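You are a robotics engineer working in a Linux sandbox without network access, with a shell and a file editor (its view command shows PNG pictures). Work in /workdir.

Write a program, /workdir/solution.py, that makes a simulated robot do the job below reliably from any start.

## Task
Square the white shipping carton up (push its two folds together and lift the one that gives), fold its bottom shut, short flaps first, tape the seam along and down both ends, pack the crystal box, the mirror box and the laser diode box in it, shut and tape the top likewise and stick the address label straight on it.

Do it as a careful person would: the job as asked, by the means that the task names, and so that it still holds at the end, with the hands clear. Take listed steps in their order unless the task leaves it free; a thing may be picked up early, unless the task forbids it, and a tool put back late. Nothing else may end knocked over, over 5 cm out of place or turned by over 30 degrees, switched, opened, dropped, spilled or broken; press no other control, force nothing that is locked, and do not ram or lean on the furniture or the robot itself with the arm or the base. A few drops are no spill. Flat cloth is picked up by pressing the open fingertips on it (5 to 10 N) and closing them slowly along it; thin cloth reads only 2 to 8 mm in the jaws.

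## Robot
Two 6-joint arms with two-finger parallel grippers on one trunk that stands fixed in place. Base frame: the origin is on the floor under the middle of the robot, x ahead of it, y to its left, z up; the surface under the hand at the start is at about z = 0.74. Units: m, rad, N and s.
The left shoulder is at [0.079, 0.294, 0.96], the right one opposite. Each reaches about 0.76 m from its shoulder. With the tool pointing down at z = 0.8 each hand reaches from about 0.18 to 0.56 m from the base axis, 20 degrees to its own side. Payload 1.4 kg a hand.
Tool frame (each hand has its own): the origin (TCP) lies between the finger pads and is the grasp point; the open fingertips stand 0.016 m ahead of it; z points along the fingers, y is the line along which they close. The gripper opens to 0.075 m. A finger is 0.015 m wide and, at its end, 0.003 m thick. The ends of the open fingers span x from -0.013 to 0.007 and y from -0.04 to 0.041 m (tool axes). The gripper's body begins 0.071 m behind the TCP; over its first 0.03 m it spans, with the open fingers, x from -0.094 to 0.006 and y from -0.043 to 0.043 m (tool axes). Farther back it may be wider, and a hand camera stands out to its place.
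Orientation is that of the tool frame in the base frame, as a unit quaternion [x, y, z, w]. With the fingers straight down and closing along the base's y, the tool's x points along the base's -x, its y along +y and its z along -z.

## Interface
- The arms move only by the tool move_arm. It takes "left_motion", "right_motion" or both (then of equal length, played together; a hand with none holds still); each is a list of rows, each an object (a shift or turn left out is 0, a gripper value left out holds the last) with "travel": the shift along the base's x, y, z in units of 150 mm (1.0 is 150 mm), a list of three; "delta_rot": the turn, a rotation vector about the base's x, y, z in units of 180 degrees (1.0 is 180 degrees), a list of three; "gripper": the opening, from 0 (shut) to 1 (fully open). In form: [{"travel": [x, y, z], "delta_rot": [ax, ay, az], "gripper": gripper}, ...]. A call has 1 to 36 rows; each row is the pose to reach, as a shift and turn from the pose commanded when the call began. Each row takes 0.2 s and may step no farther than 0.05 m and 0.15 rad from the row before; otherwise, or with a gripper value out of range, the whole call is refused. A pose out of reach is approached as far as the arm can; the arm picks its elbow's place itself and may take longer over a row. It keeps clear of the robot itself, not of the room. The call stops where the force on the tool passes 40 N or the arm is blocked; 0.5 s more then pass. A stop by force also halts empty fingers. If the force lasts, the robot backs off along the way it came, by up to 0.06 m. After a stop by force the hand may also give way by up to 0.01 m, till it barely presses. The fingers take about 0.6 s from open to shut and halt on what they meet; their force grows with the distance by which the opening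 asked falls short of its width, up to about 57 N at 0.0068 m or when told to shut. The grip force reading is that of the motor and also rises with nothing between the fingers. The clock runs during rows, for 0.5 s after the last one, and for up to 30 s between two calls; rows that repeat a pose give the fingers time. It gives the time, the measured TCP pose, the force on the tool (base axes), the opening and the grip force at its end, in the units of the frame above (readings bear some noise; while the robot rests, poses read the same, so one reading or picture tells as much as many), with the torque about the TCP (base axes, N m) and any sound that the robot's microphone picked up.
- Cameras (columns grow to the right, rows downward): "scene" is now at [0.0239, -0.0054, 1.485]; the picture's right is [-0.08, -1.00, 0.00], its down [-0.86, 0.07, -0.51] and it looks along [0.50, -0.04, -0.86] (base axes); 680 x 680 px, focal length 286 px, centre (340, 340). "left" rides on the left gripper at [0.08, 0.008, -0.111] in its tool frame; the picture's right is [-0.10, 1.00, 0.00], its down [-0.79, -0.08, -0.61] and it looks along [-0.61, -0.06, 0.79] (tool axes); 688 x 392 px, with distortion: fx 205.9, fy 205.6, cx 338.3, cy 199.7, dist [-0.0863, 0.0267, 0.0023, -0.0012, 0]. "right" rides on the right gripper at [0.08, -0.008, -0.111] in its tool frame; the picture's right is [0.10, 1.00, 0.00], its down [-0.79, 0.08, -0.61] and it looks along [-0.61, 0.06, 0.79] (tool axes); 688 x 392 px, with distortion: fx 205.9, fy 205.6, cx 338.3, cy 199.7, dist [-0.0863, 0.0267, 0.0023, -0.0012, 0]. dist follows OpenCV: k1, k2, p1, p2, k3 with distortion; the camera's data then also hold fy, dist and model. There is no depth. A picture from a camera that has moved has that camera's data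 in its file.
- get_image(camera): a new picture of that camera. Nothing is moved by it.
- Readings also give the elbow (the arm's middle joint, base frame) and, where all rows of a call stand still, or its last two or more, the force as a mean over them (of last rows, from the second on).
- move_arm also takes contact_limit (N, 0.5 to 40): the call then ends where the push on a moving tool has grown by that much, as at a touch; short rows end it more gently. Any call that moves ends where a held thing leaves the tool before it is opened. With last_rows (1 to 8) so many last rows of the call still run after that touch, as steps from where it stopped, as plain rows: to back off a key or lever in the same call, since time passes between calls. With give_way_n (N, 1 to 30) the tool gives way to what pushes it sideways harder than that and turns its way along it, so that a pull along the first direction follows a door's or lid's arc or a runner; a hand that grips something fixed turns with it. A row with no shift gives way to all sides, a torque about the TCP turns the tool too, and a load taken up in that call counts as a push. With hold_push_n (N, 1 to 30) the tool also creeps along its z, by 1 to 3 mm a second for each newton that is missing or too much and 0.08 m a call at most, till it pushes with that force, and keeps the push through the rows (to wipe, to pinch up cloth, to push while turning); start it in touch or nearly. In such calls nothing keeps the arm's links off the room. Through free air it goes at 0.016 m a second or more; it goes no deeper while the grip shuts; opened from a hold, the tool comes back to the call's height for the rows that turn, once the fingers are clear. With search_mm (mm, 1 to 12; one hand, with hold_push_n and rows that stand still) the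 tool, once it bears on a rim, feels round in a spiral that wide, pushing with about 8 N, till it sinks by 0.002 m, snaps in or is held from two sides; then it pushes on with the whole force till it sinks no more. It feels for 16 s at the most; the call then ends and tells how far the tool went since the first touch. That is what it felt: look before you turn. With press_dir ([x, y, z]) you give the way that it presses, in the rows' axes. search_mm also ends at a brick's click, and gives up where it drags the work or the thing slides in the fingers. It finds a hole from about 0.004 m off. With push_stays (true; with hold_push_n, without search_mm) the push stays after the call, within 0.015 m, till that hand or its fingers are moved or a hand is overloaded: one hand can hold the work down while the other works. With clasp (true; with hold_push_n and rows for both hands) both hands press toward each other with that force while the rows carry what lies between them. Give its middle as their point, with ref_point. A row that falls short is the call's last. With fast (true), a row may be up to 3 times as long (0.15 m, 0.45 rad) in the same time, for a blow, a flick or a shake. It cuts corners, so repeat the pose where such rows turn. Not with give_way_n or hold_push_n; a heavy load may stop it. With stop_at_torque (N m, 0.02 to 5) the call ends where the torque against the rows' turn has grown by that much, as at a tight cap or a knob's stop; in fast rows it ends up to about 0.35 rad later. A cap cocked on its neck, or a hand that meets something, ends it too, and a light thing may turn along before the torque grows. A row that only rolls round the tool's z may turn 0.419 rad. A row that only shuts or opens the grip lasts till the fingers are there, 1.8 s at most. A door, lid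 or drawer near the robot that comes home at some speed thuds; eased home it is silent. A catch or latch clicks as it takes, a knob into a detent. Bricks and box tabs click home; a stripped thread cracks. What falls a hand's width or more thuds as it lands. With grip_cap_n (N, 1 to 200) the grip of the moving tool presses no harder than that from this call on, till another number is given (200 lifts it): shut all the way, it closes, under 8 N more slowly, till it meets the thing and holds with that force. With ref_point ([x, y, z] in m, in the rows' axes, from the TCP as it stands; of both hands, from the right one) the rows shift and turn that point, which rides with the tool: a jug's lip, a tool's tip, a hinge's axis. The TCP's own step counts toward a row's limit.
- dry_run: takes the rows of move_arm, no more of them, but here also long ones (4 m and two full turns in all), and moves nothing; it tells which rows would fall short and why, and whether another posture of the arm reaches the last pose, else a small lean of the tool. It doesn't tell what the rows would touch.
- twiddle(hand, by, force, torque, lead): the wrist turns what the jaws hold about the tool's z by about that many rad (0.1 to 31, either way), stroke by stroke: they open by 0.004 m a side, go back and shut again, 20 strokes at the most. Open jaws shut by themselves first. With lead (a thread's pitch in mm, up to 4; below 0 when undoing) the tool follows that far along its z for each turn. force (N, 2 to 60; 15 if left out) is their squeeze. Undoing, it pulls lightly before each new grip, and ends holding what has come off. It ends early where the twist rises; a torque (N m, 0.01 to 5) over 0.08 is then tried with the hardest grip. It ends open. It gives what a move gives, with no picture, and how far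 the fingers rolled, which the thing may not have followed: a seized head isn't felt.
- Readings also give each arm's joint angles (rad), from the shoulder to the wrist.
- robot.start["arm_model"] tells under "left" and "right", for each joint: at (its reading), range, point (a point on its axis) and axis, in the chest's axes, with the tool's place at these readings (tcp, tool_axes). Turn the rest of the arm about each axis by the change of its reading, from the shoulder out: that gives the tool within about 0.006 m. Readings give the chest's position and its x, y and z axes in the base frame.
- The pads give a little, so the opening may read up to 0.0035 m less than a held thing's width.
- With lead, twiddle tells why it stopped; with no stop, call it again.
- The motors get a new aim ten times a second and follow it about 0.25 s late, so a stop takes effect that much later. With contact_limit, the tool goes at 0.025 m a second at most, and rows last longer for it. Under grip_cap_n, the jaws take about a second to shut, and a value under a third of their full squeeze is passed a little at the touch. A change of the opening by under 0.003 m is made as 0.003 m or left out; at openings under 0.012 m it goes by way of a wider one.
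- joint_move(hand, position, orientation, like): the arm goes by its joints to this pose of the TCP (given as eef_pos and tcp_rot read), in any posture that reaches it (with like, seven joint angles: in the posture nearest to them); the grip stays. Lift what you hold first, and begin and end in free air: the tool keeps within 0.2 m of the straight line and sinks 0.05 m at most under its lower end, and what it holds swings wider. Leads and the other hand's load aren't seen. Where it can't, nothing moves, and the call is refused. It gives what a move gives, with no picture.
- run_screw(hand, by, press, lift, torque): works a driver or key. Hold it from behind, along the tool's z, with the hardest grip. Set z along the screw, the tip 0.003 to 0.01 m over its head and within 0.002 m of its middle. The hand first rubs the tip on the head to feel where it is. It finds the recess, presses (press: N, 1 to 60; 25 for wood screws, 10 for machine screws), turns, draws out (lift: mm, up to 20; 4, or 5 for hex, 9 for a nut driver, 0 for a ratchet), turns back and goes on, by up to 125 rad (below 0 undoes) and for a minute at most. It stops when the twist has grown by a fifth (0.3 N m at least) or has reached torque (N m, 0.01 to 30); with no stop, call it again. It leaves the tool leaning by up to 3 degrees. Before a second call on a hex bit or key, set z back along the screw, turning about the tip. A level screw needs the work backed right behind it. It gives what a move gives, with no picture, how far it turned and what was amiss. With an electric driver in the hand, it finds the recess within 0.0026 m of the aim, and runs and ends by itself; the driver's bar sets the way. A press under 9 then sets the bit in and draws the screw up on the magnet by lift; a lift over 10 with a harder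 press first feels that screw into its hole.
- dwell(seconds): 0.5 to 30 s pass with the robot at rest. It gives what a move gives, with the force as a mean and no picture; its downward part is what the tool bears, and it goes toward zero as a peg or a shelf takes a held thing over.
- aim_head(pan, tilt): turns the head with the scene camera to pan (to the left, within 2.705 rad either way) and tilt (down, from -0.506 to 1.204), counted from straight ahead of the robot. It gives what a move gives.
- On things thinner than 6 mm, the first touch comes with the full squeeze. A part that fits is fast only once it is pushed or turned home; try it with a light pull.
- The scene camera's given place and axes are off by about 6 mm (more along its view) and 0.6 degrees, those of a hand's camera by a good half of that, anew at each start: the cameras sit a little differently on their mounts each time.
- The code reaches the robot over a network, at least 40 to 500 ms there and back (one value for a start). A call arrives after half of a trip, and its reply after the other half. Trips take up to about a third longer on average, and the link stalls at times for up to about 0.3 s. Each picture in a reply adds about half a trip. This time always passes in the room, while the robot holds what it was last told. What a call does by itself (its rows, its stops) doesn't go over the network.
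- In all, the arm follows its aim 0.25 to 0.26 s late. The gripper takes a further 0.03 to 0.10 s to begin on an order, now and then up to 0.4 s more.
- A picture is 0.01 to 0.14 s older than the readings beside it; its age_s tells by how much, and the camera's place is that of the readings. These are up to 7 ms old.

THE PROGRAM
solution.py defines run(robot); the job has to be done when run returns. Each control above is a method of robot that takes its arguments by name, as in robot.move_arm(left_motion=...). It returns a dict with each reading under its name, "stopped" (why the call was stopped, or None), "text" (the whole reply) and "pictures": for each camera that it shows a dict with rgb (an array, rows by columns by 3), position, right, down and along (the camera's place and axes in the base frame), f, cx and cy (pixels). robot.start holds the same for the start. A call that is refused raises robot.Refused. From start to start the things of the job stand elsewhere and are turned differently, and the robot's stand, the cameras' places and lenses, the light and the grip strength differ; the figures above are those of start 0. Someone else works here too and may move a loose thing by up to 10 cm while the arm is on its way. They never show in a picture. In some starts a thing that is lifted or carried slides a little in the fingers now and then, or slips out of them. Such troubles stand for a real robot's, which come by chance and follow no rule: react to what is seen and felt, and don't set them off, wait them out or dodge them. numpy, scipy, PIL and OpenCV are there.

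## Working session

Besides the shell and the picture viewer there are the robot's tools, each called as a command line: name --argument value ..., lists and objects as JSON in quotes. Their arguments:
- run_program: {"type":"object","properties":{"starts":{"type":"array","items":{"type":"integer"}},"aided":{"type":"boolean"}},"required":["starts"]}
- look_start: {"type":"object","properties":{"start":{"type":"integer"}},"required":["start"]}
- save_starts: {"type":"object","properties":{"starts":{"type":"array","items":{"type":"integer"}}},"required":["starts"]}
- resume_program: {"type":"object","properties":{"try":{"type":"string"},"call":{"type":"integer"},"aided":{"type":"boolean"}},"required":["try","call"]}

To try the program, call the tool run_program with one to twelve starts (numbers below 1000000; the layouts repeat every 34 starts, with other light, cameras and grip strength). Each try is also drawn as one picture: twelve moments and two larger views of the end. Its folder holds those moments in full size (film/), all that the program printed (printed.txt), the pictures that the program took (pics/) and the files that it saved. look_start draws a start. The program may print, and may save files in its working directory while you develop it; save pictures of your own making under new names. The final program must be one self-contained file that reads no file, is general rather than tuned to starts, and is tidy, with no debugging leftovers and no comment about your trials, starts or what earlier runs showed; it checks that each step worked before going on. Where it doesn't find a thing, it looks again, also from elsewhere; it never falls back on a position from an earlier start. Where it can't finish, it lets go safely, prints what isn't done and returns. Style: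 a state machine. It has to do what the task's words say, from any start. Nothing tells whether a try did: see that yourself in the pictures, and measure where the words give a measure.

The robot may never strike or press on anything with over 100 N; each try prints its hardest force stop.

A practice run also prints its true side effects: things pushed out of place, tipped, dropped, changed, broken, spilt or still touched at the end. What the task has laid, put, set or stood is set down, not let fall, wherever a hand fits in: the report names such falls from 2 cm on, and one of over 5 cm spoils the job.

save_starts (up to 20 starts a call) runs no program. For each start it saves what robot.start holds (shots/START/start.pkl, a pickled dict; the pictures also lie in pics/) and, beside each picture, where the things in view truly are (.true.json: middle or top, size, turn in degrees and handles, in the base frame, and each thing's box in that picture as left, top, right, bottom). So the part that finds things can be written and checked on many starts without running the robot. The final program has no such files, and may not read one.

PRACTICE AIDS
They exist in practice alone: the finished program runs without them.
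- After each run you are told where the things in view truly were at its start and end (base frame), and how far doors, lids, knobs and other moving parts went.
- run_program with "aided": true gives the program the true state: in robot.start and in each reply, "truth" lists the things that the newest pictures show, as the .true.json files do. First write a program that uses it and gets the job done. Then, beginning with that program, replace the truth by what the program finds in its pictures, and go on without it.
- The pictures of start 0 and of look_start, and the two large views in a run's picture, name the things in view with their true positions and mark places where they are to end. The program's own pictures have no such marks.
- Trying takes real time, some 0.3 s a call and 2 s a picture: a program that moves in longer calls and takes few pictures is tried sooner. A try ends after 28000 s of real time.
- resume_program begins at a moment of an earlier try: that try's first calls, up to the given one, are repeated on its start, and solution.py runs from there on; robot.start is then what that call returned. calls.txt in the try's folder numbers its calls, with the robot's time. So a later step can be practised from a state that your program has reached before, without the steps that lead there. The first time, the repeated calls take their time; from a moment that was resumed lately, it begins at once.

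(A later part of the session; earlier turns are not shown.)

```bash
cd /workdir; ls runs | tail -8; ls runs/162_start206 runs/162_start206/pics | head -30; cat src/40_things.py
```

```text
160_start201
161_start201
162_start206
162_start207
162_start208
162_start209
162_start210
162_start211
runs/162_start206:
calls.txt
film
film.png
log.txt
memo.pkl
pics
printed.txt
solution.py

runs/162_start206/pics:
000_left.json
000_left.png
000_right.json
000_right.png
000_scene.json
000_scene.png
003_scene.json
003_scene.png
009_scene.json
009_scene.png
015_scene.json
015_scene.png
021_scene.json
021_scene.png
027_scene.json
027_scene.png
033_scene.json
033_scene.png
039_scene.json

# ---------------------------------------------------------------- the things

PLATFORM = block((-.0705, .1555), .4047, (.893,))
BODY = [(Frame(0, 0, 0, 0), block((-.1, .172), .43, (0, .857)))]
LONG, WIDE, WALL, FLAP = .1115, .078, .051, .075
BOXES = {'mirror box': ('red', (.05, .05, .035)), 'laser diode box': ('blue', (.065, .045, .03)),
         'crystal box': ('green', (.085, .04, .035))}
FLAT_HALF, FLAT_SHIFT = np.array([.1268, .1833]), .0745
FLAT = [Part(block(*FLAT_HALF, (.0075,)) - block(0, FLAT_HALF[1], (0,))[:, 1:2] * .016 * Z, 'white', 'wood')]
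FINGERS = [np.array([[.005, -.001, .016], [.005, .0025, .016], [-.035, 0, -.02], [.006, .0095, -.02]]) * [1, side, 1]
           + side * OPEN / 2 * Y for side in (1, -1)]
HAND_LINE = np.array([(.095, 0, -.1), (.095, .02, -.1), (.006, .043, -.1), (.006, .064, -.055), (.006, .05, -.02), (.007, .041, .016),
                      (-.013, .041, .016), (-.045, .04, -.02), (-.07, .042, -.045), (-.094, .043, -.071), (-.094, 0, -.071)])
HAND_SHAPE = np.concatenate([np.linspace(HAND_LINE[:-1], HAND_LINE[1:], 5).reshape(-1, 3) * [1, side, 1] for side in (1, -1)])
CAMERA_SHAPE = np.array([[x, y, z] for x, z in ((.097, -.098), (.118, -.122), (.085, -.15)) for y in (-.03, 0, .03)])
GUN_SHAPE = block((-.06, .25), (-.045, .085), (0, .058))
FEEDER_SHAPE = block((-.06, .085), .06, (0, .076))
ROOM_WALL = block((.01, 1), 1, (0, 1))
GUN = [Part(block((-.058, .07), (-.008, .012), (.013, .041)), 'red', 'not red'),
       Part(disc(.13, .029, .039, (.05,)), 'red', 'not red')]
OVERTURNED_GUN = [Part(block((-.058, .058), (-.012, .008), (.015, .043)), 'red', 'not red'),
                  Part(np.array([[.058, .012, .055], [.058, -.04, .055], [.155, -.04, .055], [.232, .035, .055]]), 'grey', 'not grey')]
LABEL_HALF, LABEL_HEIGHT = np.array([.057, .038]), .075
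FEEDER = [Part(block((-.06, .055), LABEL_HALF[1], (LABEL_HEIGHT,)), 'white', 'not white'),
          Part(block((-.025, .083), .059, (0, .071)), 'dark', 'wood', block(*LABEL_HALF + .007, (LABEL_HEIGHT,)))]


def box_parts(colour, size):
    corners = block(size[0] / 2, size[1] / 2, (0, size[2]))
    return [Part(corners, colour, 'not ' + colour), Part(corners, 'not wood', 'wood')]


class Box(Frame):
    """One of the small boxes, with its length, width and height as it lies."""

    def __init__(self, frame, colour, size):
        super().__init__(*frame.pose)
        self.size, self.parts = size, box_parts(colour, size)
        self.corners = self.parts[0].corners


def gun_on_edge(pitch):
    """The tape gun's handle and roll as it stands on the roll, with its nose raised by pitch and its plate toward -y."""
    handle, roll = ((shape - [.13, .029, .029]) @ (rot(Y, -pitch) @ rot(X, -90)).T
                    for shape in (GUN[0].corners, disc(.13, .029, .056, (.006, .054))))
    shift = .056 * Z - handle.mean(0) * X
    return [Part(handle + shift, 'red', 'not red'), Part(roll + shift, 'tape', 'not tape')]


def lying_parts(bottom_shut):
    """The carton on a long wall; once its bottom is shut, that end is toward +x."""
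    return [Part(block((-WALL - FLAP, WALL + (.003 if bottom_shut else FLAP)), LONG, (.002, 2 * WIDE - .002)), 'white', 'wood')]


def standing_parts(rim, flaps):
    """The carton with its upper hinges at height rim; its upper flaps are 'up', 'long ones up', 'loose' or 'shut'."""
    body, whole = block(WIDE, LONG, (0, rim)), block(WIDE, LONG, (0, rim + FLAP))
    if flaps == 'up':
        return [Part(np.r_[block(WIDE, LONG - .001, (0, rim)), block(WIDE - .003, LONG - .003, (rim + FLAP - .001,))], 'white', 'wood')]
    if flaps == 'long ones up':
        long_flaps = [block((side * (WIDE - .003),) * 2, LONG - .004, (rim, rim + FLAP - .001)) for side in (1, -1)]
        return [Part(shape, 'white', 'wood', block(WIDE, LONG - .01, (.02, rim + FLAP - .015))) for shape in (body, *long_flaps)]
    return [Part(body, 'white', 'wood', whole if flaps == 'loose' else None)]


def carry(p, R, old, new):
    """Where a pose gets to that rides with a tool from its old pose to a new one."""
    return new[0] + new[1] @ old[1].T @ (p - old[0]), new[1] @ old[1].T @ R


class Eyes:
    """Takes pictures. The scene camera is trued on the robot's own platform, and the hands on what that camera sees."""

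    def __init__(self, robot, arms):
        self.robot, self.arms, self.white, self.wood = robot, arms, None, None
        self.mount = {camera: np.zeros(6) for camera in ('scene', *HANDS)}

    def look(self, camera='scene'):
        shot = self.robot.get_image(camera=camera)['pictures'][camera]
        p, R = camera_pose(shot, self.mount[camera])
        if camera in HANDS:
            p, R = carry(p, R, self.arms.reading(camera), self.arms.pose(camera))
        view = View(shot, p, R)
        return view if self.white is None else view.sort_colours(self.white, self.wood)

    def true_hand(self, hand, lookouts, landmarks):
        """Finds the arm's error and its camera's mount from how the landmarks and the fingers look from several poses."""
        cases = []
        for way in lookouts:
            self.arms.move(by_joints=True, hold=1, **{hand: [(*way, OPEN)]})
            view, (p, R) = self.look(hand), self.arms.reading(hand)

            def room(v, view=view, said=(p, R), q=joints(hand, p, R)):
                place, axes = tool_pose(hand, q + v[:6])
                return view.as_from(*carry(*camera_pose(view.shot, v[9:]), said, (place + v[6:9], axes)))

            cases += [(view, landmarks, room), (view, [Part(p + finger @ R.T, 'dark', 'not dark') for finger in FINGERS],
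                                                lambda v, view=view: view.as_from(*camera_pose(view.shot, v[9:])))]
        values, share = fit(cases, np.zeros(15), np.repeat([.015, .07, .015, .004, .005], 3), (30, 18, 12, 8, 5, 3, 2.5))
        if share < .22:
            raise Failed(f"the {hand} hand's pictures don't agree with the scene camera's")
        self.arms.error[hand], self.mount[hand] = values[:9], values[9:]
        self.arms.slacken(hand)

    def true_scene(self):
        """Finds the scene camera's mount and learns the colours of the card and the table; gives the picture it took."""
        self.white = None
        view = self.look()
        mount, share = fit([(view, [Part(PLATFORM, 'any', 'any')], lambda v: view.as_from(*camera_pose(view.shot, v)))],
                           np.zeros(6), [.006, .006, .012, .01, .01, .01], (12, 6, 3, 2.5))
        if share > .45:
            self.mount['scene'], view = mount, View(view.shot, *camera_pose(view.shot, mount))
        spots = np.array([[x, y, TABLE] for x in np.arange(.3, .58, .01) for y in np.arange(-.45, .3, .01)])
        rgb = sample(view.rgb, view.px(spots))
        r, g, b = rgb.T + 1
        wood = rgb[(b < .6 * r) & (g > .55 * r) & (g < .88 * r)]
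        white = rgb[(b > .66 * r) & (b < 1.1 * r) & (g > np.median(wood[:, 1]))] if len(wood) else []
        if min(len(wood), len(white)) < 20:
            raise Failed('the table with the carton is not in view')
        self.white, self.wood = np.median(white, axis=0), np.median(wood, axis=0)
        return view.sort_colours(self.white, self.wood)


def find_flat(view):
    """The flat carton's middle, its x across the flaps and its y toward the upper layer's short panel."""
    found = [view.locate(FLAT, Frame(*point[:2], 0), .06, range(0, 180, 6), .012, 4.)
             for _, point in view.patches('white', TABLE, .02)[:4]]
    if not found or max(share for _, share in found) < .6:
        found.append(view.locate(FLAT, Frame(.42, -.15, 0), .25, range(0, 180, 6), .012, 4.))
    frame, share = max(found, key=lambda f: f[1])
    if share < .35:
        return None
    slit = []
    for side in (1, -1):
        strip = [[x, side * y, .01] for y in np.arange(.018, .052, .002) for x in np.r_[-.115:-.06:.006, .06:.115:.006]]
        grey = sample(view.rgb, view.px(frame(strip)))[:, 1].reshape(17, -1).mean(1)
        slit.append(np.median(grey) - grey.min())
    guess = [*frame.p[:2], wrap(frame.yaw + (0 if slit[0] > slit[1] else 180))]
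    return Frame(*fit([(view, FLAT, lambda v: Frame(*v))], guess, [.03, .03, 15], (3, 2.5))[0])


def find_tube(view, near, bottom_shut):
    """The carton lying on a long wall: the middle of that wall, and the angle to which the end walls are raised."""
    def place(v):
        return lambda points: Frame(*v[:3])(points + points[:, 2:] * [0, -cos(v[3]), sin(v[3]) - 1])

    def fitted(opening):
        sheared = Part(place([0, 0, 0, opening])(parts[0].corners) - TABLE * Z, 'white', 'wood')
        start, _ = view.locate([sheared], near, .15, range(-36, 37, 6), .01, 4.)
        return fit([(view, parts, place)], [*start.pose, opening], [.03, .03, 15, 20], (9, 6, 4, 2.5))

    parts = lying_parts(bottom_shut)
    values, share = max(map(fitted, (90,) if bottom_shut else (90, 68, 46, 24)), key=lambda found: found[1])
    top = sample(view.rgb, view.px(place(values)(spread((-.1, .035), .085, 2 * WIDE))))[:, 1]
    even = np.percentile(top, 10) > .82 * np.percentile(top, 90)
    return (Frame(*values[:3]), values[3]) if share > .3 and even and not is_flat(view, near) else None


def is_flat(view, near):
    return view.locate(FLAT, near, .2, range(-36, 37, 6), .012, 4.)[1] > .55


def find_carton(view, near, rim, flaps, loose):
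    """The middle of the standing carton, and the angle between its walls, which may vary as long as it is loose."""
    def place(v):
        return lambda points: Frame(*v[:3])(points + points[:, :1] * [sin(v[3]) - 1, -cos(v[3]), 0] * loose)

    parts = standing_parts(rim, flaps)
    start, _ = view.locate(parts, near, .13, range(-42, 43, 6), .008, 3.)
    values, share = max((fit([(view, parts, place)], [*start.pose, a], [.03, .03, 15, 20], (8, 6, 4, 2.5))
                         for a in ((60, 75, 90) if loose else (90,))), key=lambda fitted: fitted[1])
    return (Frame(*values[:3]), values[3]) if share > .3 else None


def find_box(view, name, gun):
    """A box that stands upright, or else one that has fallen on its side or end."""
    colour, (length, width, height) = BOXES[name]
    places = [Frame(*point[:2], 0) for area, point in view.patches(colour, TABLE + .7 * height, 2e-4, ['left'])
              if area < 2 * length * width and np.linalg.norm(gun.local(point) * [.45, 1, 0] - [.025, .01, 0]) > .06][:5]
    for size in ((length, width, height), (length, height, width), (width, height, length)):
        found = [view.locate(box_parts(colour, size), place, .03, range(0, 180, 10), .004, 1.5) for place in places]
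        frame, share = max(found, key=lambda f: f[1], default=(None, 0))
        if share > .45:
            return Box(frame, colour, size)
    return None


def shows_inside(view, carton, name):
    """Whether a box's colour shows through the opening of the upright carton."""
    return view.share(BOXES[name][0], carton(spread(WIDE - .008, LONG - .011, (.02, .035), 28))) > .004


def find_gun(view):
    """The middle of the tape gun's handle, with x toward its head, and the parts that it shows."""
    best, most = None, .45
    for parts in (GUN, OVERTURNED_GUN, *map(gun_on_edge, (22, 35, -52))):
        for _, point in view.patches('red', TABLE + parts[0].corners[:, 2].mean() + .012, .0012)[:3]:
            frame, share = view.locate(parts, Frame(*point[:2], 0), .05, range(0, 360, 8), .007, 2.)
            if share > most:
                best, most = (frame, parts), share
        if most > .78:
            break
    return best


def find_label(view):
    """The label on its feeder, with x from its free end into the feeder."""
    found = [view.locate(FEEDER, Frame(*point[:2], 0), .03, range(0, 360, 8), .005, 2.)
             for area, point in view.patches('white', TABLE + LABEL_HEIGHT, .002) if area < .015][:5]
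    frame, share = max(found, key=lambda f: f[1], default=(None, 0))
    return frame if share > .45 else None


def refine(view, parts, frame):
    """The frame of a thing that is expected at about this one, or None if it isn't there. Glare may wash its colour out."""
    within = max(.025, .4 * np.ptp(parts[0].corners[:, 0]))
    for shown in (parts, [Part(part.corners, 'not wood', 'any') for part in parts]):
        pose, share = fit([(view, shown, lambda v: Frame(*v))], frame.pose, [.015, .015, 8], (14, 8, 4, 2.5))
        if share > .35 and Frame(*pose).off(frame) < .025:
            return Frame(*pose)
    found, share = view.locate(parts, frame, within, range(-12, 13, 4), .005)
    return found if share > .5 and found.off(frame) < within else None


def refit_held(view, parts, tool, held):
    """The place and axes, in the tool's frame, of a thing that may have slid between the pads; None if it isn't there."""
    def pose(v):
        return turn(v[3:]) @ held[0] + v[:3], turn(v[3:]) @ held[1]

    def place(v):
        p, R = pose(v)
        return lambda points: tool[0] + (p + points @ R.T) @ tool[1].T

    values, share = max((fit([(view, parts, place)], [0, 0, 0, 0, pivot, 0], [.01, .002, .008, .02, .15, .02], (16, 10, 6, 4, 2.5))
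                         for pivot in (-.15, 0, .15)), key=lambda fitted: fitted[1])
    return pose(values) if share > .25 else None


def bare_table(view):
    """The pixels that show the bare table top."""
    shades = np.log(cv2.GaussianBlur(view.rgb, (0, 0), 1.2) + 8)
    even = np.linalg.norm(cv2.morphologyEx(shades, cv2.MORPH_GRADIENT, np.ones((3, 3))), axis=2) < .15
    _, labels = cv2.connectedComponents((even & (view.colours['bare'] > .4)).astype(np.uint8), connectivity=4)
    u, v = view.px(spread((.25, .7), (-.5, .3), TABLE)).round().astype(int).T
    near = labels[v.clip(0, len(labels) - 1), u.clip(0, labels.shape[1] - 1)]
    return (labels == np.bincount(near[near > 0]).argmax()).astype(np.uint8)


def table_end(view):
    """The table's left end, where a wall of the room may stand."""
    hull = view.ground(cv2.convexHull(cv2.findNonZero(bare_table(view)))[:, 0].astype(float), TABLE)
    corners = cv2.boxPoints(cv2.minAreaRect(hull[:, :2].astype(np.float32)))
    along = max((corners[i] - corners[i - 1] for i in range(4)), key=lambda side: side[1])
    return Frame(*corners.mean(0) + along / 2, heading(along))


def free_table(view, movable):
    """Gives a function that tells how far points are from the table's edges and from whatever stands on it.

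    What lies within the movable sets of corners counts as bare table.
    """
    bare = bare_table(view)
    grid = np.stack(np.meshgrid(np.arange(-.4, 1., .005), np.arange(-1., .8, .005), [TABLE], indexing='ij'), -1)[:, :, 0]
    pixels = np.clip(view.px(grid).round().astype(int), 0, np.array(bare.shape[::-1]) - 1)
    table = cv2.fillConvexPoly(np.zeros_like(bare), cv2.convexHull(cv2.findNonZero(bare)), 1)
    for corners in movable:
        hull = cv2.convexHull(view.px(corners).astype(np.int32))
        cv2.polylines(cv2.fillConvexPoly(bare, hull, 1), [hull], True, 1, 18)
    bare = cv2.morphologyEx(bare, cv2.MORPH_CLOSE, np.ones((5, 5))) & table
    distance = .005 * cv2.distanceTransform(bare[pixels[..., 1], pixels[..., 0]], cv2.DIST_L2, 5)
    return lambda points: sample(distance, ((np.reshape(points, (-1, 3)) - grid[0, 0]) / .005)[:, 1::-1])


def clearance(path, solids):
    """How far the open hand stays from solids, each a frame and its corners, at the waypoints of a path."""
    shape = HAND_SHAPE if solids is BODY else np.r_[HAND_SHAPE, CAMERA_SHAPE]
    points = np.concatenate([p + shape @ R.T for p, R, *_ in path])
    return min((np.maximum(corners.min(0) - frame.local(points), frame.local(points) - corners.max(0)).max(1).min()
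                for frame, corners in solids), default=1.)
```

```bash
cd /workdir; cat src/30_view.py
```

```text
# ---------------------------------------------------------------- seeing

def ramp(value, low, high):
    return np.clip((value - low) / (high - low), 0, 1)


def sample(image, uv):
    flat = np.asarray(uv, np.float32).reshape(-1, np.shape(uv)[-2], 2)
    out = cv2.remap(image, flat[..., 0], flat[..., 1], cv2.INTER_LINEAR, borderMode=cv2.BORDER_CONSTANT)
    return out.reshape(np.shape(uv)[:-1] + image.shape[2:])


def block(x, y, z):
    """The corners of a box with the given ranges; a single number is a half width."""
    x, y = ((-v, v) if np.isscalar(v) else v for v in (x, y))
    return np.array([[a, b, c] for a in x for b in y for c in z], float)


def spread(x, y, z, count=6):
    """Points spread evenly through a block."""
    corners = block(x, y, np.ravel(z))
    return corners.min(0) + np.ptp(corners, axis=0) * np.array(list(np.ndindex(count, count, count))) / (count - 1)


def disc(x, y, radius, heights):
    return np.array([[x + radius * cos(a), y + radius * sin(a), z] for a in range(0, 360, 20) for z in heights])


class Part:
    """A convex part of a thing, told by the colours inside and outside its outline.

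    Where the outline runs inside the hull of `hidden`, something may cover it, and it isn't used.
    """

    def __init__(self, corners, inside, outside, hidden=None):
        self.corners, self.inside, self.outside, self.hidden = corners, inside, outside, hidden


def camera_pose(shot, mount):
    """The place and axes of a camera that is shifted and turned by mount from where it is said to be."""
    R = Rotation.from_matrix(np.column_stack([shot[k] for k in ('right', 'down', 'along')])).as_matrix()
    return np.array(shot['position']) + R @ mount[:3], R @ turn(mount[3:])


class View:
    """A picture with its camera."""

    def __init__(self, shot, p, R):
        self.shot, self.rgb, self.p, self.R = shot, np.asarray(shot['rgb'], np.float32), p, R
        self.focal = np.array([shot['f'], shot.get('fy', shot['f'])], float)
        self.centre = np.array([shot['cx'], shot['cy']], float) - .5
        self.dist = np.array(shot.get('dist', np.zeros(5)), float)
        self.colours = {}

    def as_from(self, p, R):
        """Moves points so that they show in this view as they would from another place and axes."""
        return lambda points: self.p + (points - p) @ R @ self.R.T

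    def px(self, points):
        c = (np.asarray(points) - self.p) @ self.R
        xy = c[..., :2] / np.maximum(c[..., 2:], 1e-3)
        if self.dist.any():
            k1, k2, p1, p2, k3 = self.dist
            x, y = xy[..., 0], xy[..., 1]
            r2 = x * x + y * y
            k = 1 + r2 * (k1 + r2 * (k2 + r2 * k3))
            xy = np.stack([x * k + 2 * p1 * x * y + p2 * (r2 + 2 * x * x), y * k + p1 * (r2 + 2 * y * y) + 2 * p2 * x * y], -1)
        return xy * self.focal + self.centre

    def ground(self, uv, z):
        """The points at height z that are seen at these pixels."""
        K = np.array([[self.focal[0], 0, self.centre[0]], [0, self.focal[1], self.centre[1]], [0, 0, 1]])
        xy = cv2.undistortPoints(np.asarray(uv, float).reshape(-1, 1, 2), K, self.dist).reshape(-1, 2)
        rays = np.column_stack([xy, np.ones(len(xy))]) @ self.R.T
        return self.p + rays * ((z - self.p[2]) / rays[:, 2:])

    def sort_colours(self, white, wood):
        """Makes a map from 0 to 1 for each colour that matters, given how the card and the table look."""
        r, g, b = np.moveaxis((self.rgb + 4) / (white + 4), 2, 0)
        wr, wg, wb = (wood + 4) / (white + 4)
        pale = np.log(b / r / (wb / wr)) / np.log(wr / wb)
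        tint = np.log(g / r) - (1 - np.clip(pale, -1, 1)) * np.log(wg / wr)
        neutral = ramp(pale, .35, .65) * ramp(pale, 1.6, 1.35) * ramp(abs(tint), .25, .15)
        self.colours = {
            'white': neutral * ramp(g, .42, .54),
            'grey': neutral,
            'dark': ramp(pale, .4, .65) * ramp(np.maximum(np.maximum(r, g), b), .5, .38) * ramp(abs(tint), .35, .2),
            'wood': ramp(pale, .6, .35) * ramp(abs(tint), .3, .2) * ramp(r / wr, .3, .45),
            'bare': ramp(abs(pale), .3, .2) * ramp(abs(tint), .12, .07) * ramp(r / wr, .55, .68),
            'tape': ramp(pale, .2, -.15) * ramp(g / r, .35, .45) * ramp(r, .25, .35),
            'brown': ramp(pale, .55, .3),
            'red': ramp(g / r, .56, .42) * ramp(b / g, .5, .7) * ramp(r, .15, .25),
            'green': ramp(g / np.maximum(r, b), 1.15, 1.4),
            'blue': ramp(b / np.maximum(r, g), 1.2, 1.5) * ramp(b, .2, .3),
            'any': np.ones_like(r)}
        self.colours = {k: v.astype(np.float32) for k, v in self.colours.items()}
        return self

    def map(self, colour):
        return 1 - self.colours[colour[4:]] if colour.startswith('not ') else self.colours[colour]

    def share(self, colour, points):
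        """How much of the points, given in the base frame, shows this colour."""
        return float(sample(self.map(colour), self.px(points)).mean())

    def outline(self, part, place, spacing=4.):
        """Points on the part's outline, in its own frame, and the outward directions in the picture."""
        if ((place(part.corners) - self.p) @ self.R[:, 2]).min() < .01:
            return np.zeros((0, 3)), np.zeros((0, 2))
        uv = self.px(place(part.corners))
        hull = cv2.convexHull(uv.astype(np.float32), returnPoints=False)[:, 0]
        ends = np.roll(hull, -1)
        along = np.concatenate([[0], np.cumsum(np.linalg.norm(uv[ends] - uv[hull], axis=1))])
        stations = np.linspace(0, along[-1], int(np.clip(along[-1] / spacing, 24, 140)), endpoint=False) + .3
        edge = np.searchsorted(along, stations) - 1
        t = ((stations - along[edge]) / np.diff(along)[edge])[:, None]
        a, b = part.corners[hull[edge]], part.corners[ends[edge]]
        points = a + t * (b - a)
        here = self.px(place(points))
        normals = (self.px(place(points + .01 * (b - a))) - here)[:, ::-1] * [1, -1]
        normals /= np.linalg.norm(normals, axis=1)[:, None]
        normals *= np.sign(((here - uv.mean(0)) * normals).sum(1))[:, None]
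        free = ((here > 0) & (here < self.rgb.shape[1::-1])).all(1)
        if part.hidden is not None:
            cover = cv2.convexHull(self.px(place(part.hidden)).astype(np.float32))
            free &= [cv2.pointPolygonTest(cover, tuple(map(float, q)), False) < 0 for q in here + 1.5 * normals]
        return points[free], normals[free]

    def edges(self, part, uv, normals, reach):
        """For each outline point, the part's edge within reach along the normal, and whether there is one."""
        steps = np.arange(-reach - 2.5, reach + 2.51, .5)
        lines = uv[:, None] + steps[None, :, None] * normals[:, None]
        across = normals[:, None, ::-1] * [1, -1]
        rgb = sum(sample(self.rgb, lines + k * across) for k in (-1, 0, 1)) / 3
        strength = np.linalg.norm(rgb[:, 7:-3] - rgb[:, 3:-7], axis=2)
        if self.colours:
            inside, outside = sample(self.map(part.inside), lines), sample(self.map(part.outside), lines)
            fitting = np.maximum(inside[:, :-10], inside[:, 2:-8]) * np.maximum(outside[:, 10:], outside[:, 8:-2])
        else:
            fitting = np.ones_like(strength)
        steps, best = steps[5:-5], (strength * fitting).argmax(1)
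        peak = np.take_along_axis(strength, best[:, None], 1)
        weight = np.maximum(strength - .6 * peak, 0) * (abs(steps - steps[best][:, None]) < 1.6)
        offset = (weight * steps).sum(1) / (weight.sum(1) + 1e-9)
        found = (peak[:, 0] > 12) & (fitting[np.arange(len(best)), best] > .4) & (abs(offset) < reach - .4)
        return uv + offset[:, None] * normals, found

    def locate(self, parts, near, radius, turns, step=.008, gap=3.):
        """Finds a thing that stands within radius of a place, turned by one of the angles from it.

        Gives its frame and the share of its outline that was found.
        """
        grid = np.arange(-radius, radius + 1e-9, step)
        shifts = np.array([[x, y, 0] for x in grid for y in grid if np.hypot(x, y) <= radius + step])
        soft = {k: cv2.blur(self.map(k), (3, 3)) for part in parts for k in (part.inside, part.outside)}
        candidates = []
        for angle in turns:
            frame, score = Frame(*near.p[:2], near.yaw + angle), np.zeros(len(shifts))
            for part in parts:
                points, normals = self.outline(part, frame, 9.)
                if len(points):
                    uv = self.px(frame(points) + shifts[:, None])
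                    score += (sample(soft[part.inside], uv - gap * normals) * sample(soft[part.outside], uv + gap * normals)).sum(1)
            candidates.append((score.max(), frame.pose + shifts[score.argmax()]))
        candidates.sort(key=lambda c: -c[0])
        pose, share = max((fit([(self, parts, lambda v: Frame(*v))], guess, [.03, .03, 15]) for _, guess in candidates[:3]),
                          key=lambda fitted: fitted[1])
        return Frame(*pose), share

    def patches(self, colour, z, least_area, hands=HANDS):
        """The middles, at height z, of the patches of a colour that lie within range of the hands, largest first."""
        count, _, stats, middles = cv2.connectedComponentsWithStats((self.colours[colour] > .5).astype(np.uint8))
        found = []
        for size, middle in zip(stats[1:, cv2.CC_STAT_AREA], middles[1:]):
            point = self.ground(middle, z)[0]
            area = size * ((point - self.p) @ self.R[:, 2]) ** 2 / self.focal.prod()
            if area > least_area and min(np.linalg.norm((point - shoulder(h))[:2]) for h in hands) < .75:
                found.append((area, point))
        return sorted(found, key=lambda patch: -patch[0])



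def fit(cases, guess, spread, reaches=(6, 4, 2.5)):
    """Refines the numbers for which, in each case (view, parts, place), place(numbers) lays the parts on their edges.

    Gives the numbers and the share of the outlines that was found.
    """
    values, spread, share = np.array(guess, float), np.array(spread, float), 0.
    for reach in reaches:
        seen, total = [], 0
        for view, parts, place in cases:
            marked, placed = [np.zeros((0, 7))], place(values)
            for part in parts:
                points, normals = view.outline(part, placed)
                if len(points):
                    marks, found = view.edges(part, view.px(placed(points)), normals, reach)
                    marked.append(np.column_stack([points, normals, marks])[found])
                total += len(points)
            seen.append(np.concatenate(marked))
        if sum(map(len, seen)) < 6:
            return values, 0.

        def misses(v):
            return np.concatenate([((view.px(place(v)(s[:, :3])) - s[:, 5:]) * s[:, 3:5]).sum(1)
                                   for (view, _, place), s in zip(cases, seen)])

        def costs(v):
            miss = misses(v) * 6 / reach
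            return np.append(np.sign(miss) * np.sqrt(np.log1p(miss ** 2)), (v - guess) / spread)

        values = least_squares(costs, values, x_scale=spread, max_nfev=20).x
        share = np.sum(abs(misses(values)) < 1.2) / total
    return values, share
```

View /workdir/runs/162_start206/pics/003_scene.png

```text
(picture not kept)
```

```bash
cd /workdir; cat src/00_base.py src/10_kin.py src/20_arms.py; ls shots | wc -l; du -sh shots runs; df -h /workdir | tail -1
```

```text
"""Sets up a shipping carton, packs three boxes in it, tapes it shut and labels it, with two arms.

Lengths are in metres and angles in degrees, except joint angles (rad). The carton's own frame has
x across the seam (away from the robot), y along the seam (to the left) and z up.
"""
import re
from itertools import product

import cv2
import numpy as np
from scipy.optimize import least_squares
from scipy.spatial.transform import Rotation

X, Y, Z = np.eye(3)
TABLE = .74


def unit(v):
    return np.asarray(v, float) / np.linalg.norm(v)


def cap(v, most):
    return v * min(1., most / max(np.linalg.norm(v), 1e-9))


def wrap(angle, period=360.):
    return (angle + period / 2) % period - period / 2


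def sin(angle):
    return np.sin(np.radians(angle))


def cos(angle):
    return np.cos(np.radians(angle))


def turn(rotvec):
    return Rotation.from_rotvec(rotvec).as_matrix()


def rotvec(R):
    return Rotation.from_matrix(R).as_rotvec()


def rot(axis, angle):
    return turn(unit(axis) * np.radians(angle))


def heading(v):
    return np.degrees(np.arctan2(v[1], v[0]))


def ori(yaw=0., pitch=0., roll=0.):
    """A tool orientation: the fingers point down, tipped by pitch toward the heading yaw, and rolled."""
    return rot(Z, yaw) @ rot(Y, 180 - pitch) @ rot(Z, roll)


class Frame:
    """A place on or over the table with a heading; calling it turns local coordinates into base ones."""

    def __init__(self, x, y, yaw, z=TABLE):
        self.p, self.yaw, self.R = np.array([x, y, z], float), float(yaw), rot(Z, yaw)

    def __call__(self, x, y=None, z=0.):
        return self.p + np.asarray(x if y is None else [x, y, z], float) @ self.R.T

    def local(self, points):
        return (np.asarray(points) - self.p) @ self.R

    def raised(self, height):
        return Frame(*self.p[:2], self.yaw, self.p[2] + height)

    def off(self, other):
        return np.linalg.norm((self.p - other.p)[:2])

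    @property
    def pose(self):
        return np.array([self.p[0], self.p[1], self.yaw])


# ---------------------------------------------------------------- the arms' geometry

HANDS = ('left', 'right')
SIDE = {'left': 1., 'right': -1.}
OTHER = {'left': 'right', 'right': 'left'}
LIMITS = np.array([[-2.5, 2.5], [-1.536, 2.059], [.464, 3.054], [-1.536, 1.536], [-1.536, 1.536], [-2.059, 2.059]])
STIFFNESS = np.array([80., 80., 80., 6.3, 6.3, 6.3])
UPPER_ARM, FOREARM, WRIST, ELBOW_SET = .264, .25224, .074, .24018
STRETCH = .513
WRIST_TO_TCP = np.array([.044, 0, .1662])
OPEN = .075
TIP = np.array([0, 0, .016])
MOST_ROWS = 36


def shoulder(hand):
    return np.array([.06, .3 * SIDE[hand], .96])


def joints(hand, p, R):
    """The six joint angles for a tool pose. Where it is too far, the elbow reads less than straight."""
    w = p - R @ WRIST_TO_TCP - shoulder(hand)
    swing = np.arctan2(w[1], w[0])
    c, s = np.cos(swing), np.sin(swing)
    A = np.array([[c, s, 0], [-s, c, 0], [0, 0, 1]]) @ R
    dip = np.arctan2(-A[2, 2], A[0, 2])
    u, v = np.hypot(w[0], w[1]) - .02 - WRIST * np.cos(dip), w[2] + WRIST * np.sin(dip)
    far = np.hypot(u, v)
    d = np.clip(far, .03, STRETCH)
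    lift = np.pi / 2 - np.arctan2(v, u) - np.arccos((UPPER_ARM ** 2 + d * d - FOREARM ** 2) / (2 * UPPER_ARM * d))
    bend = np.pi - np.arccos((UPPER_ARM ** 2 + FOREARM ** 2 - d * d) / (2 * UPPER_ARM * FOREARM)) + ELBOW_SET
    under = np.array([-np.sin(dip), 0, -np.cos(dip)])
    return np.array([swing, lift, bend - 10 * max(far - STRETCH, 0), dip - lift - bend + np.pi / 2,
                     np.arcsin(np.clip(A[1, 2], -1, 1)), np.arctan2(-under @ A[:, 1], under @ A[:, 0])])


def tool_pose(hand, q):
    """The tool pose at these joint angles."""
    swing, lift, bend, pitch, yaw, roll = q
    dip, fore = pitch + lift + bend - np.pi / 2, lift + bend - ELBOW_SET
    u = .02 + UPPER_ARM * np.sin(lift) + FOREARM * np.sin(fore) + WRIST * np.cos(dip)
    v = UPPER_ARM * np.cos(lift) + FOREARM * np.cos(fore) - WRIST * np.sin(dip)
    A = turn(swing * Z)
    R = A @ turn((np.pi / 2 + dip) * Y) @ turn(-yaw * X) @ turn(roll * Z)
    return shoulder(hand) + A @ [u, 0, v] + R @ WRIST_TO_TCP, R


def sag(hand, p, R, point, force):
    """How far the soft joints give at a pose under a force on a point of the tool."""
    q = joints(hand, p, R)
    p, R = tool_pose(hand, q)
    torque = np.zeros(6)
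    for i, nudge in enumerate(1e-4 * np.eye(6)):
        p1, R1 = tool_pose(hand, q + nudge)
        torque[i] = (p1 + R1 @ R.T @ (point - p) - point) @ force / 1e-4
    return torque / STIFFNESS


def at(point, R, grip=None, local=TIP):
    """The waypoint that brings a point of the tool to a place."""
    return np.asarray(point, float) - R @ np.asarray(local, float), R, grip


def pushing(hand, way, force, local=TIP):
    """The waypoint with the added lead by which a point of the tool exerts a force there."""
    p, R, grip, lead = *way, *(None, None, None, 0.)[len(way):]
    return p, R, grip, lead + sag(hand, p, R, p + R @ local, force)


class Failed(Exception):
    """A step did not work out."""


class Arms:
    """Moves the arms through waypoints (position, orientation, opening, lead); None keeps a value.

    Waypoints are true poses: error holds how far each arm's joints and foot are from their readings.
    The joints are soft, so each arm is aimed beyond its waypoint by a lead, which takes up loads.
    """

    def __init__(self, robot):
        self.robot, self.last = robot, robot.start
        self.error = {h: np.zeros(9) for h in HANDS}
        self.aim = {h: self.reading(h) for h in HANDS}
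        self.goal = dict(self.aim)
        self.lead = {h: np.zeros(6) for h in HANDS}
        self.grip = {h: None for h in HANDS}
        self.heard, self.carrying = '', False

    def reading(self, hand):
        return np.array(self.last[hand + '_eef_pos']), Rotation.from_quat(self.last[hand + '_tcp_rot']).as_matrix()

    def pose(self, hand):
        p, R = tool_pose(hand, joints(hand, *self.reading(hand)) + self.error[hand][:6])
        return p + self.error[hand][6:], R

    def angles(self, hand, p, R, *_):
        """What the joints read at a true pose."""
        return joints(hand, p - self.error[hand][6:], R) - self.error[hand][:6]

    def nearest(self, hand, p, R):
        """The joint angles for a pose. Where it is out of reach, the orientation gives way before the fingertips' place."""
        q, low, high = self.angles(hand, p, R), LIMITS[:, 0] + .03, LIMITS[:, 1] - .03

        def misses(q):
            place, axes = tool_pose(hand, q + self.error[hand][:6])
            return np.append(place + self.error[hand][6:] + axes @ TIP - p - R @ TIP, .04 * rotvec(axes @ R.T))

        inside = np.clip(q, low, high)
        return q if (q == inside).all() else least_squares(misses, inside, bounds=(low - .001, high + .001), max_nfev=12).x

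    def margin(self, hand, path):
        """How far the joints stay from their limits (rad) and the hand from the body (dm); negative if the path is out of reach."""
        q = np.array([self.angles(hand, *way) for way in path])
        return min((q - LIMITS[:, 0]).min(), (LIMITS[:, 1] - q).min(), 10 * clearance(path, BODY))

    def easiest(self, hand, paths, solids=()):
        """The first of the paths that is easy to reach and clear of the solids, or else the one that comes nearest to that."""
        ranked = sorted(paths, key=lambda path: -min(self.margin(hand, path) / .11, clearance(path, solids) / .008, 1.))
        if self.margin(hand, ranked[0]) < -.35:
            raise Failed(f'the {hand} hand cannot reach there')
        return next((path for path in ranked[:12] if self._passes_body(hand, path)), ranked[0])

    def _passes_body(self, hand, path):
        """Where a path comes near the robot's body, asks the robot whether there is room to spare."""
        close = [way[0] for way in path if clearance([way], BODY) < .04]
        if not close:
            return True
        ways = sorted((way for way in path if np.linalg.norm(way[0] - close[0]) < .1), key=lambda way: -way[0][2])
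        poses = [tool_pose(hand, self.nearest(hand, p - .005 * X - .003 * Z, R)) for p, R, *_ in ways]
        return not any('fall short' in key for key in self.robot.dry_run(**{hand + '_motion': [self._row(hand, *pose, OPEN) for pose in poses]}))

    def point(self, hand, local):
        p, R = self.pose(hand)
        return p + R @ local

    def miss(self, *hands):
        """How far the hands are, at most, from their last waypoints."""
        return max(np.linalg.norm(self.pose(h)[0] - self.goal[h][0]) for h in hands)

    def gap(self, hand):
        return self.last[hand + '_finger_gap']

    def push(self, hand, local=(0, 0, 0)):
        """The force that a point of the tool exerts, judged by how far the joints stay behind their aim."""
        p, R = self.pose(hand)
        behind = joints(hand, *self.aim[hand]) - joints(hand, *self.reading(hand))
        per_newton = np.column_stack([sag(hand, p, R, p + R @ local, axis) for axis in (X, Y, Z)])
        weight = np.sqrt(STIFFNESS)
        return np.linalg.lstsq(per_newton * weight[:, None], behind * weight, rcond=None)[0]

    def rest(self, seconds):
        self.last = self.robot.dwell(seconds=seconds)

    def move(self, speed=.035, spin=.12, hold=0, by_joints=False, squeeze=None, **paths):
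        """Plays the paths of one or both hands together, waypoint by waypoint. The speeds are per row of 0.2 s."""
        rows = {h: [] for h in paths}
        for i in range(max(map(len, paths.values()))):
            legs = {h: self._leg(h, path[min(i, len(path) - 1)], by_joints) for h, path in paths.items()}
            count = max(self._count(leg, speed, spin) for leg, _ in legs.values())
            for h, (leg, grip) in legs.items():
                rows[h] += [(*leg(k / count), grip) for k in range(1, count + 1)]
        for h in rows:
            rows[h] += [rows[h][-1]] * hold
        self._send(rows, {} if squeeze is None else {'grip_cap_n': squeeze})

    def _leg(self, hand, way, by_joints):
        """The aim as a function of the progress toward a waypoint, and the opening to ask for on the way."""
        (p0, R0), lead0 = self.goal[hand], self.lead[hand]
        p, R, grip, lead = *way, *(None, None, None, np.zeros(6))[len(way):]
        p, R = p0 if p is None else np.asarray(p, float), R0 if R is None else R
        q0, q1, twist = self.nearest(hand, p0, R0), self.nearest(hand, p, R), rotvec(R @ R0.T)

        def leg(t):
            q = q0 + t * (q1 - q0) if by_joints else self.nearest(hand, p0 + t * (p - p0), turn(t * twist) @ R0)
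            return tool_pose(hand, np.clip(q + lead0 + t * (lead - lead0), LIMITS[:, 0] + .015, LIMITS[:, 1] - .015))

        self.goal[hand], self.lead[hand] = (p, R), lead
        self.grip[hand] = self.grip[hand] if grip is None else grip
        return leg, self.grip[hand]

    @staticmethod
    def _count(leg, speed, spin):
        poses = [leg(t) for t in np.linspace(0, 1, 7)]
        return int(1 + sum(max(np.linalg.norm(b[0] - a[0]) / speed, np.linalg.norm(rotvec(b[1] @ a[1].T)) / spin)
                           for a, b in zip(poses, poses[1:])))

    def _row(self, hand, p, R, grip):
        row = {'travel': ((p - self.aim[hand][0]) / .15).tolist(), 'delta_rot': (rotvec(R @ self.aim[hand][1].T) / np.pi).tolist()}
        return row if grip is None else {**row, 'gripper': grip / OPEN}

    def _next_call(self, rows):
        """The motions for one call, with steps put in where a row would be too long; and, after each step, the aims and the rows done."""
        now, call, progress, done = dict(self.aim), {}, [], 0
        while done < len(rows) and len(progress) < MOST_ROWS:
            steps = [(p - now[h][0], rotvec(R @ now[h][1].T)) for h, p, R, _ in rows[done]]
            parts = int(1 + max(max(np.linalg.norm(s) / .049, np.linalg.norm(t) / .147) for s, t in steps))
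            for (h, _, _, grip), (shift, twist) in zip(rows[done], steps):
                now[h] = now[h][0] + shift / parts, turn(twist / parts) @ now[h][1]
                call.setdefault(h + '_motion', []).append(self._row(h, *now[h], grip))
            done += parts == 1
            progress.append((dict(now), done))
        return call, progress

    def _send(self, rows, options):
        """Sends the rows in as many calls as it takes, and goes on after a row that falls a little short."""
        rows, interrupted = list(zip(*([(h, *row) for row in hand_rows] for h, hand_rows in rows.items()))), 0
        self.heard = ''
        while rows:
            call, progress = self._next_call(rows)
            self.last = self.robot.move_arm(**call, **options)
            self.heard += str(self.last.get('heard', ''))
            stop = self.last['stopped']
            if not stop:
                short = re.findall(r'row (\d+):.*?short by ([\d.]+) m', str([v for k, v in self.last.items() if 'out of reach' in k]))
                self.aim, done = progress[min((int(row) for row, _ in short), default=0) - 1]
                rows = rows[done:]
                if all(float(distance) < .015 for _, distance in short):
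                    continue
                self.slacken(*HANDS)
                raise Failed('a pose is out of reach')
            still = tuple((h, *self.aim[h], None) for h in HANDS if h + '_motion' not in call)
            self.aim = {h: self.reading(h) for h in HANDS}
            if 'held thing' not in stop or self.carrying or interrupted == 2:
                self.slacken(*HANDS)
                raise Failed(f'the arm was stopped ({stop})')
            reached = min(range(progress[-1][1] or 1), key=lambda i: sum(np.linalg.norm(p - self.aim[h][0]) for h, p, _, _ in rows[i]))
            rows, interrupted = [row + still for row in rows[reached:]], interrupted + 1

    def slacken(self, *hands):
        """Takes where the hands are as their waypoints, so that the next move eases off from there."""
        for h in hands:
            self.goal[h] = self.pose(h)
            self.lead[h] = joints(h, *self.aim[h]) - joints(h, *self.reading(h))

    def track(self, most=12., again=0, speed=.015, spin=.08, **paths):
        """Follows the paths against resistance, adding to the lead what each waypoint is missed by.

        No hand is led to push with more than about `most` newtons.
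        """
        for i in range(max(map(len, paths.values())) + again):
            lead = {}
            for h in paths:
                lead[h] = self.lead[h]
                if i:
                    lead[h] = lead[h] + .8 * (self.nearest(h, *self.goal[h]) - joints(h, *self.reading(h)))
                    lead[h] = np.clip(lead[h] * min(1., most / max(np.linalg.norm(self.push(h)), 1e-6)), -.3, .3)
            self.move(speed, spin, **{h: [(*path[min(i, len(path) - 1)], None)[:3] + (lead[h],)] for h, path in paths.items()})

    def shift(self, speed=.03, **shifts):
        """Moves hands from where they are by the given shifts, one after the other, and drops their leads."""
        self.slacken(*shifts)
        self.move(speed, **{h: [(self.goal[h][0] + s,) for s in np.reshape(shift, (-1, 3))] for h, shift in shifts.items()})

    def fingers(self, hand, grip, squeeze=None):
        self.move(hold=2, squeeze=squeeze, **{hand: [(None, None, grip, self.lead[hand])]})

    def resync(self, *hands, within=.008):
        """At rest in free air the hands are aimed just their leads beyond where they are; this clears what a stop has left over."""
        for h in hands:
            p, R = tool_pose(h, joints(h, *self.reading(h)) + self.lead[h])
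            if np.linalg.norm(p - self.aim[h][0]) > within or np.linalg.norm(rotvec(R @ self.aim[h][1].T)) > 4.5 * within:
                self.aim[h] = p, R
                self.slacken(h)
34
143M	shots
982M	runs
/dev/vda        252G  2.6G   79G   4% /
```

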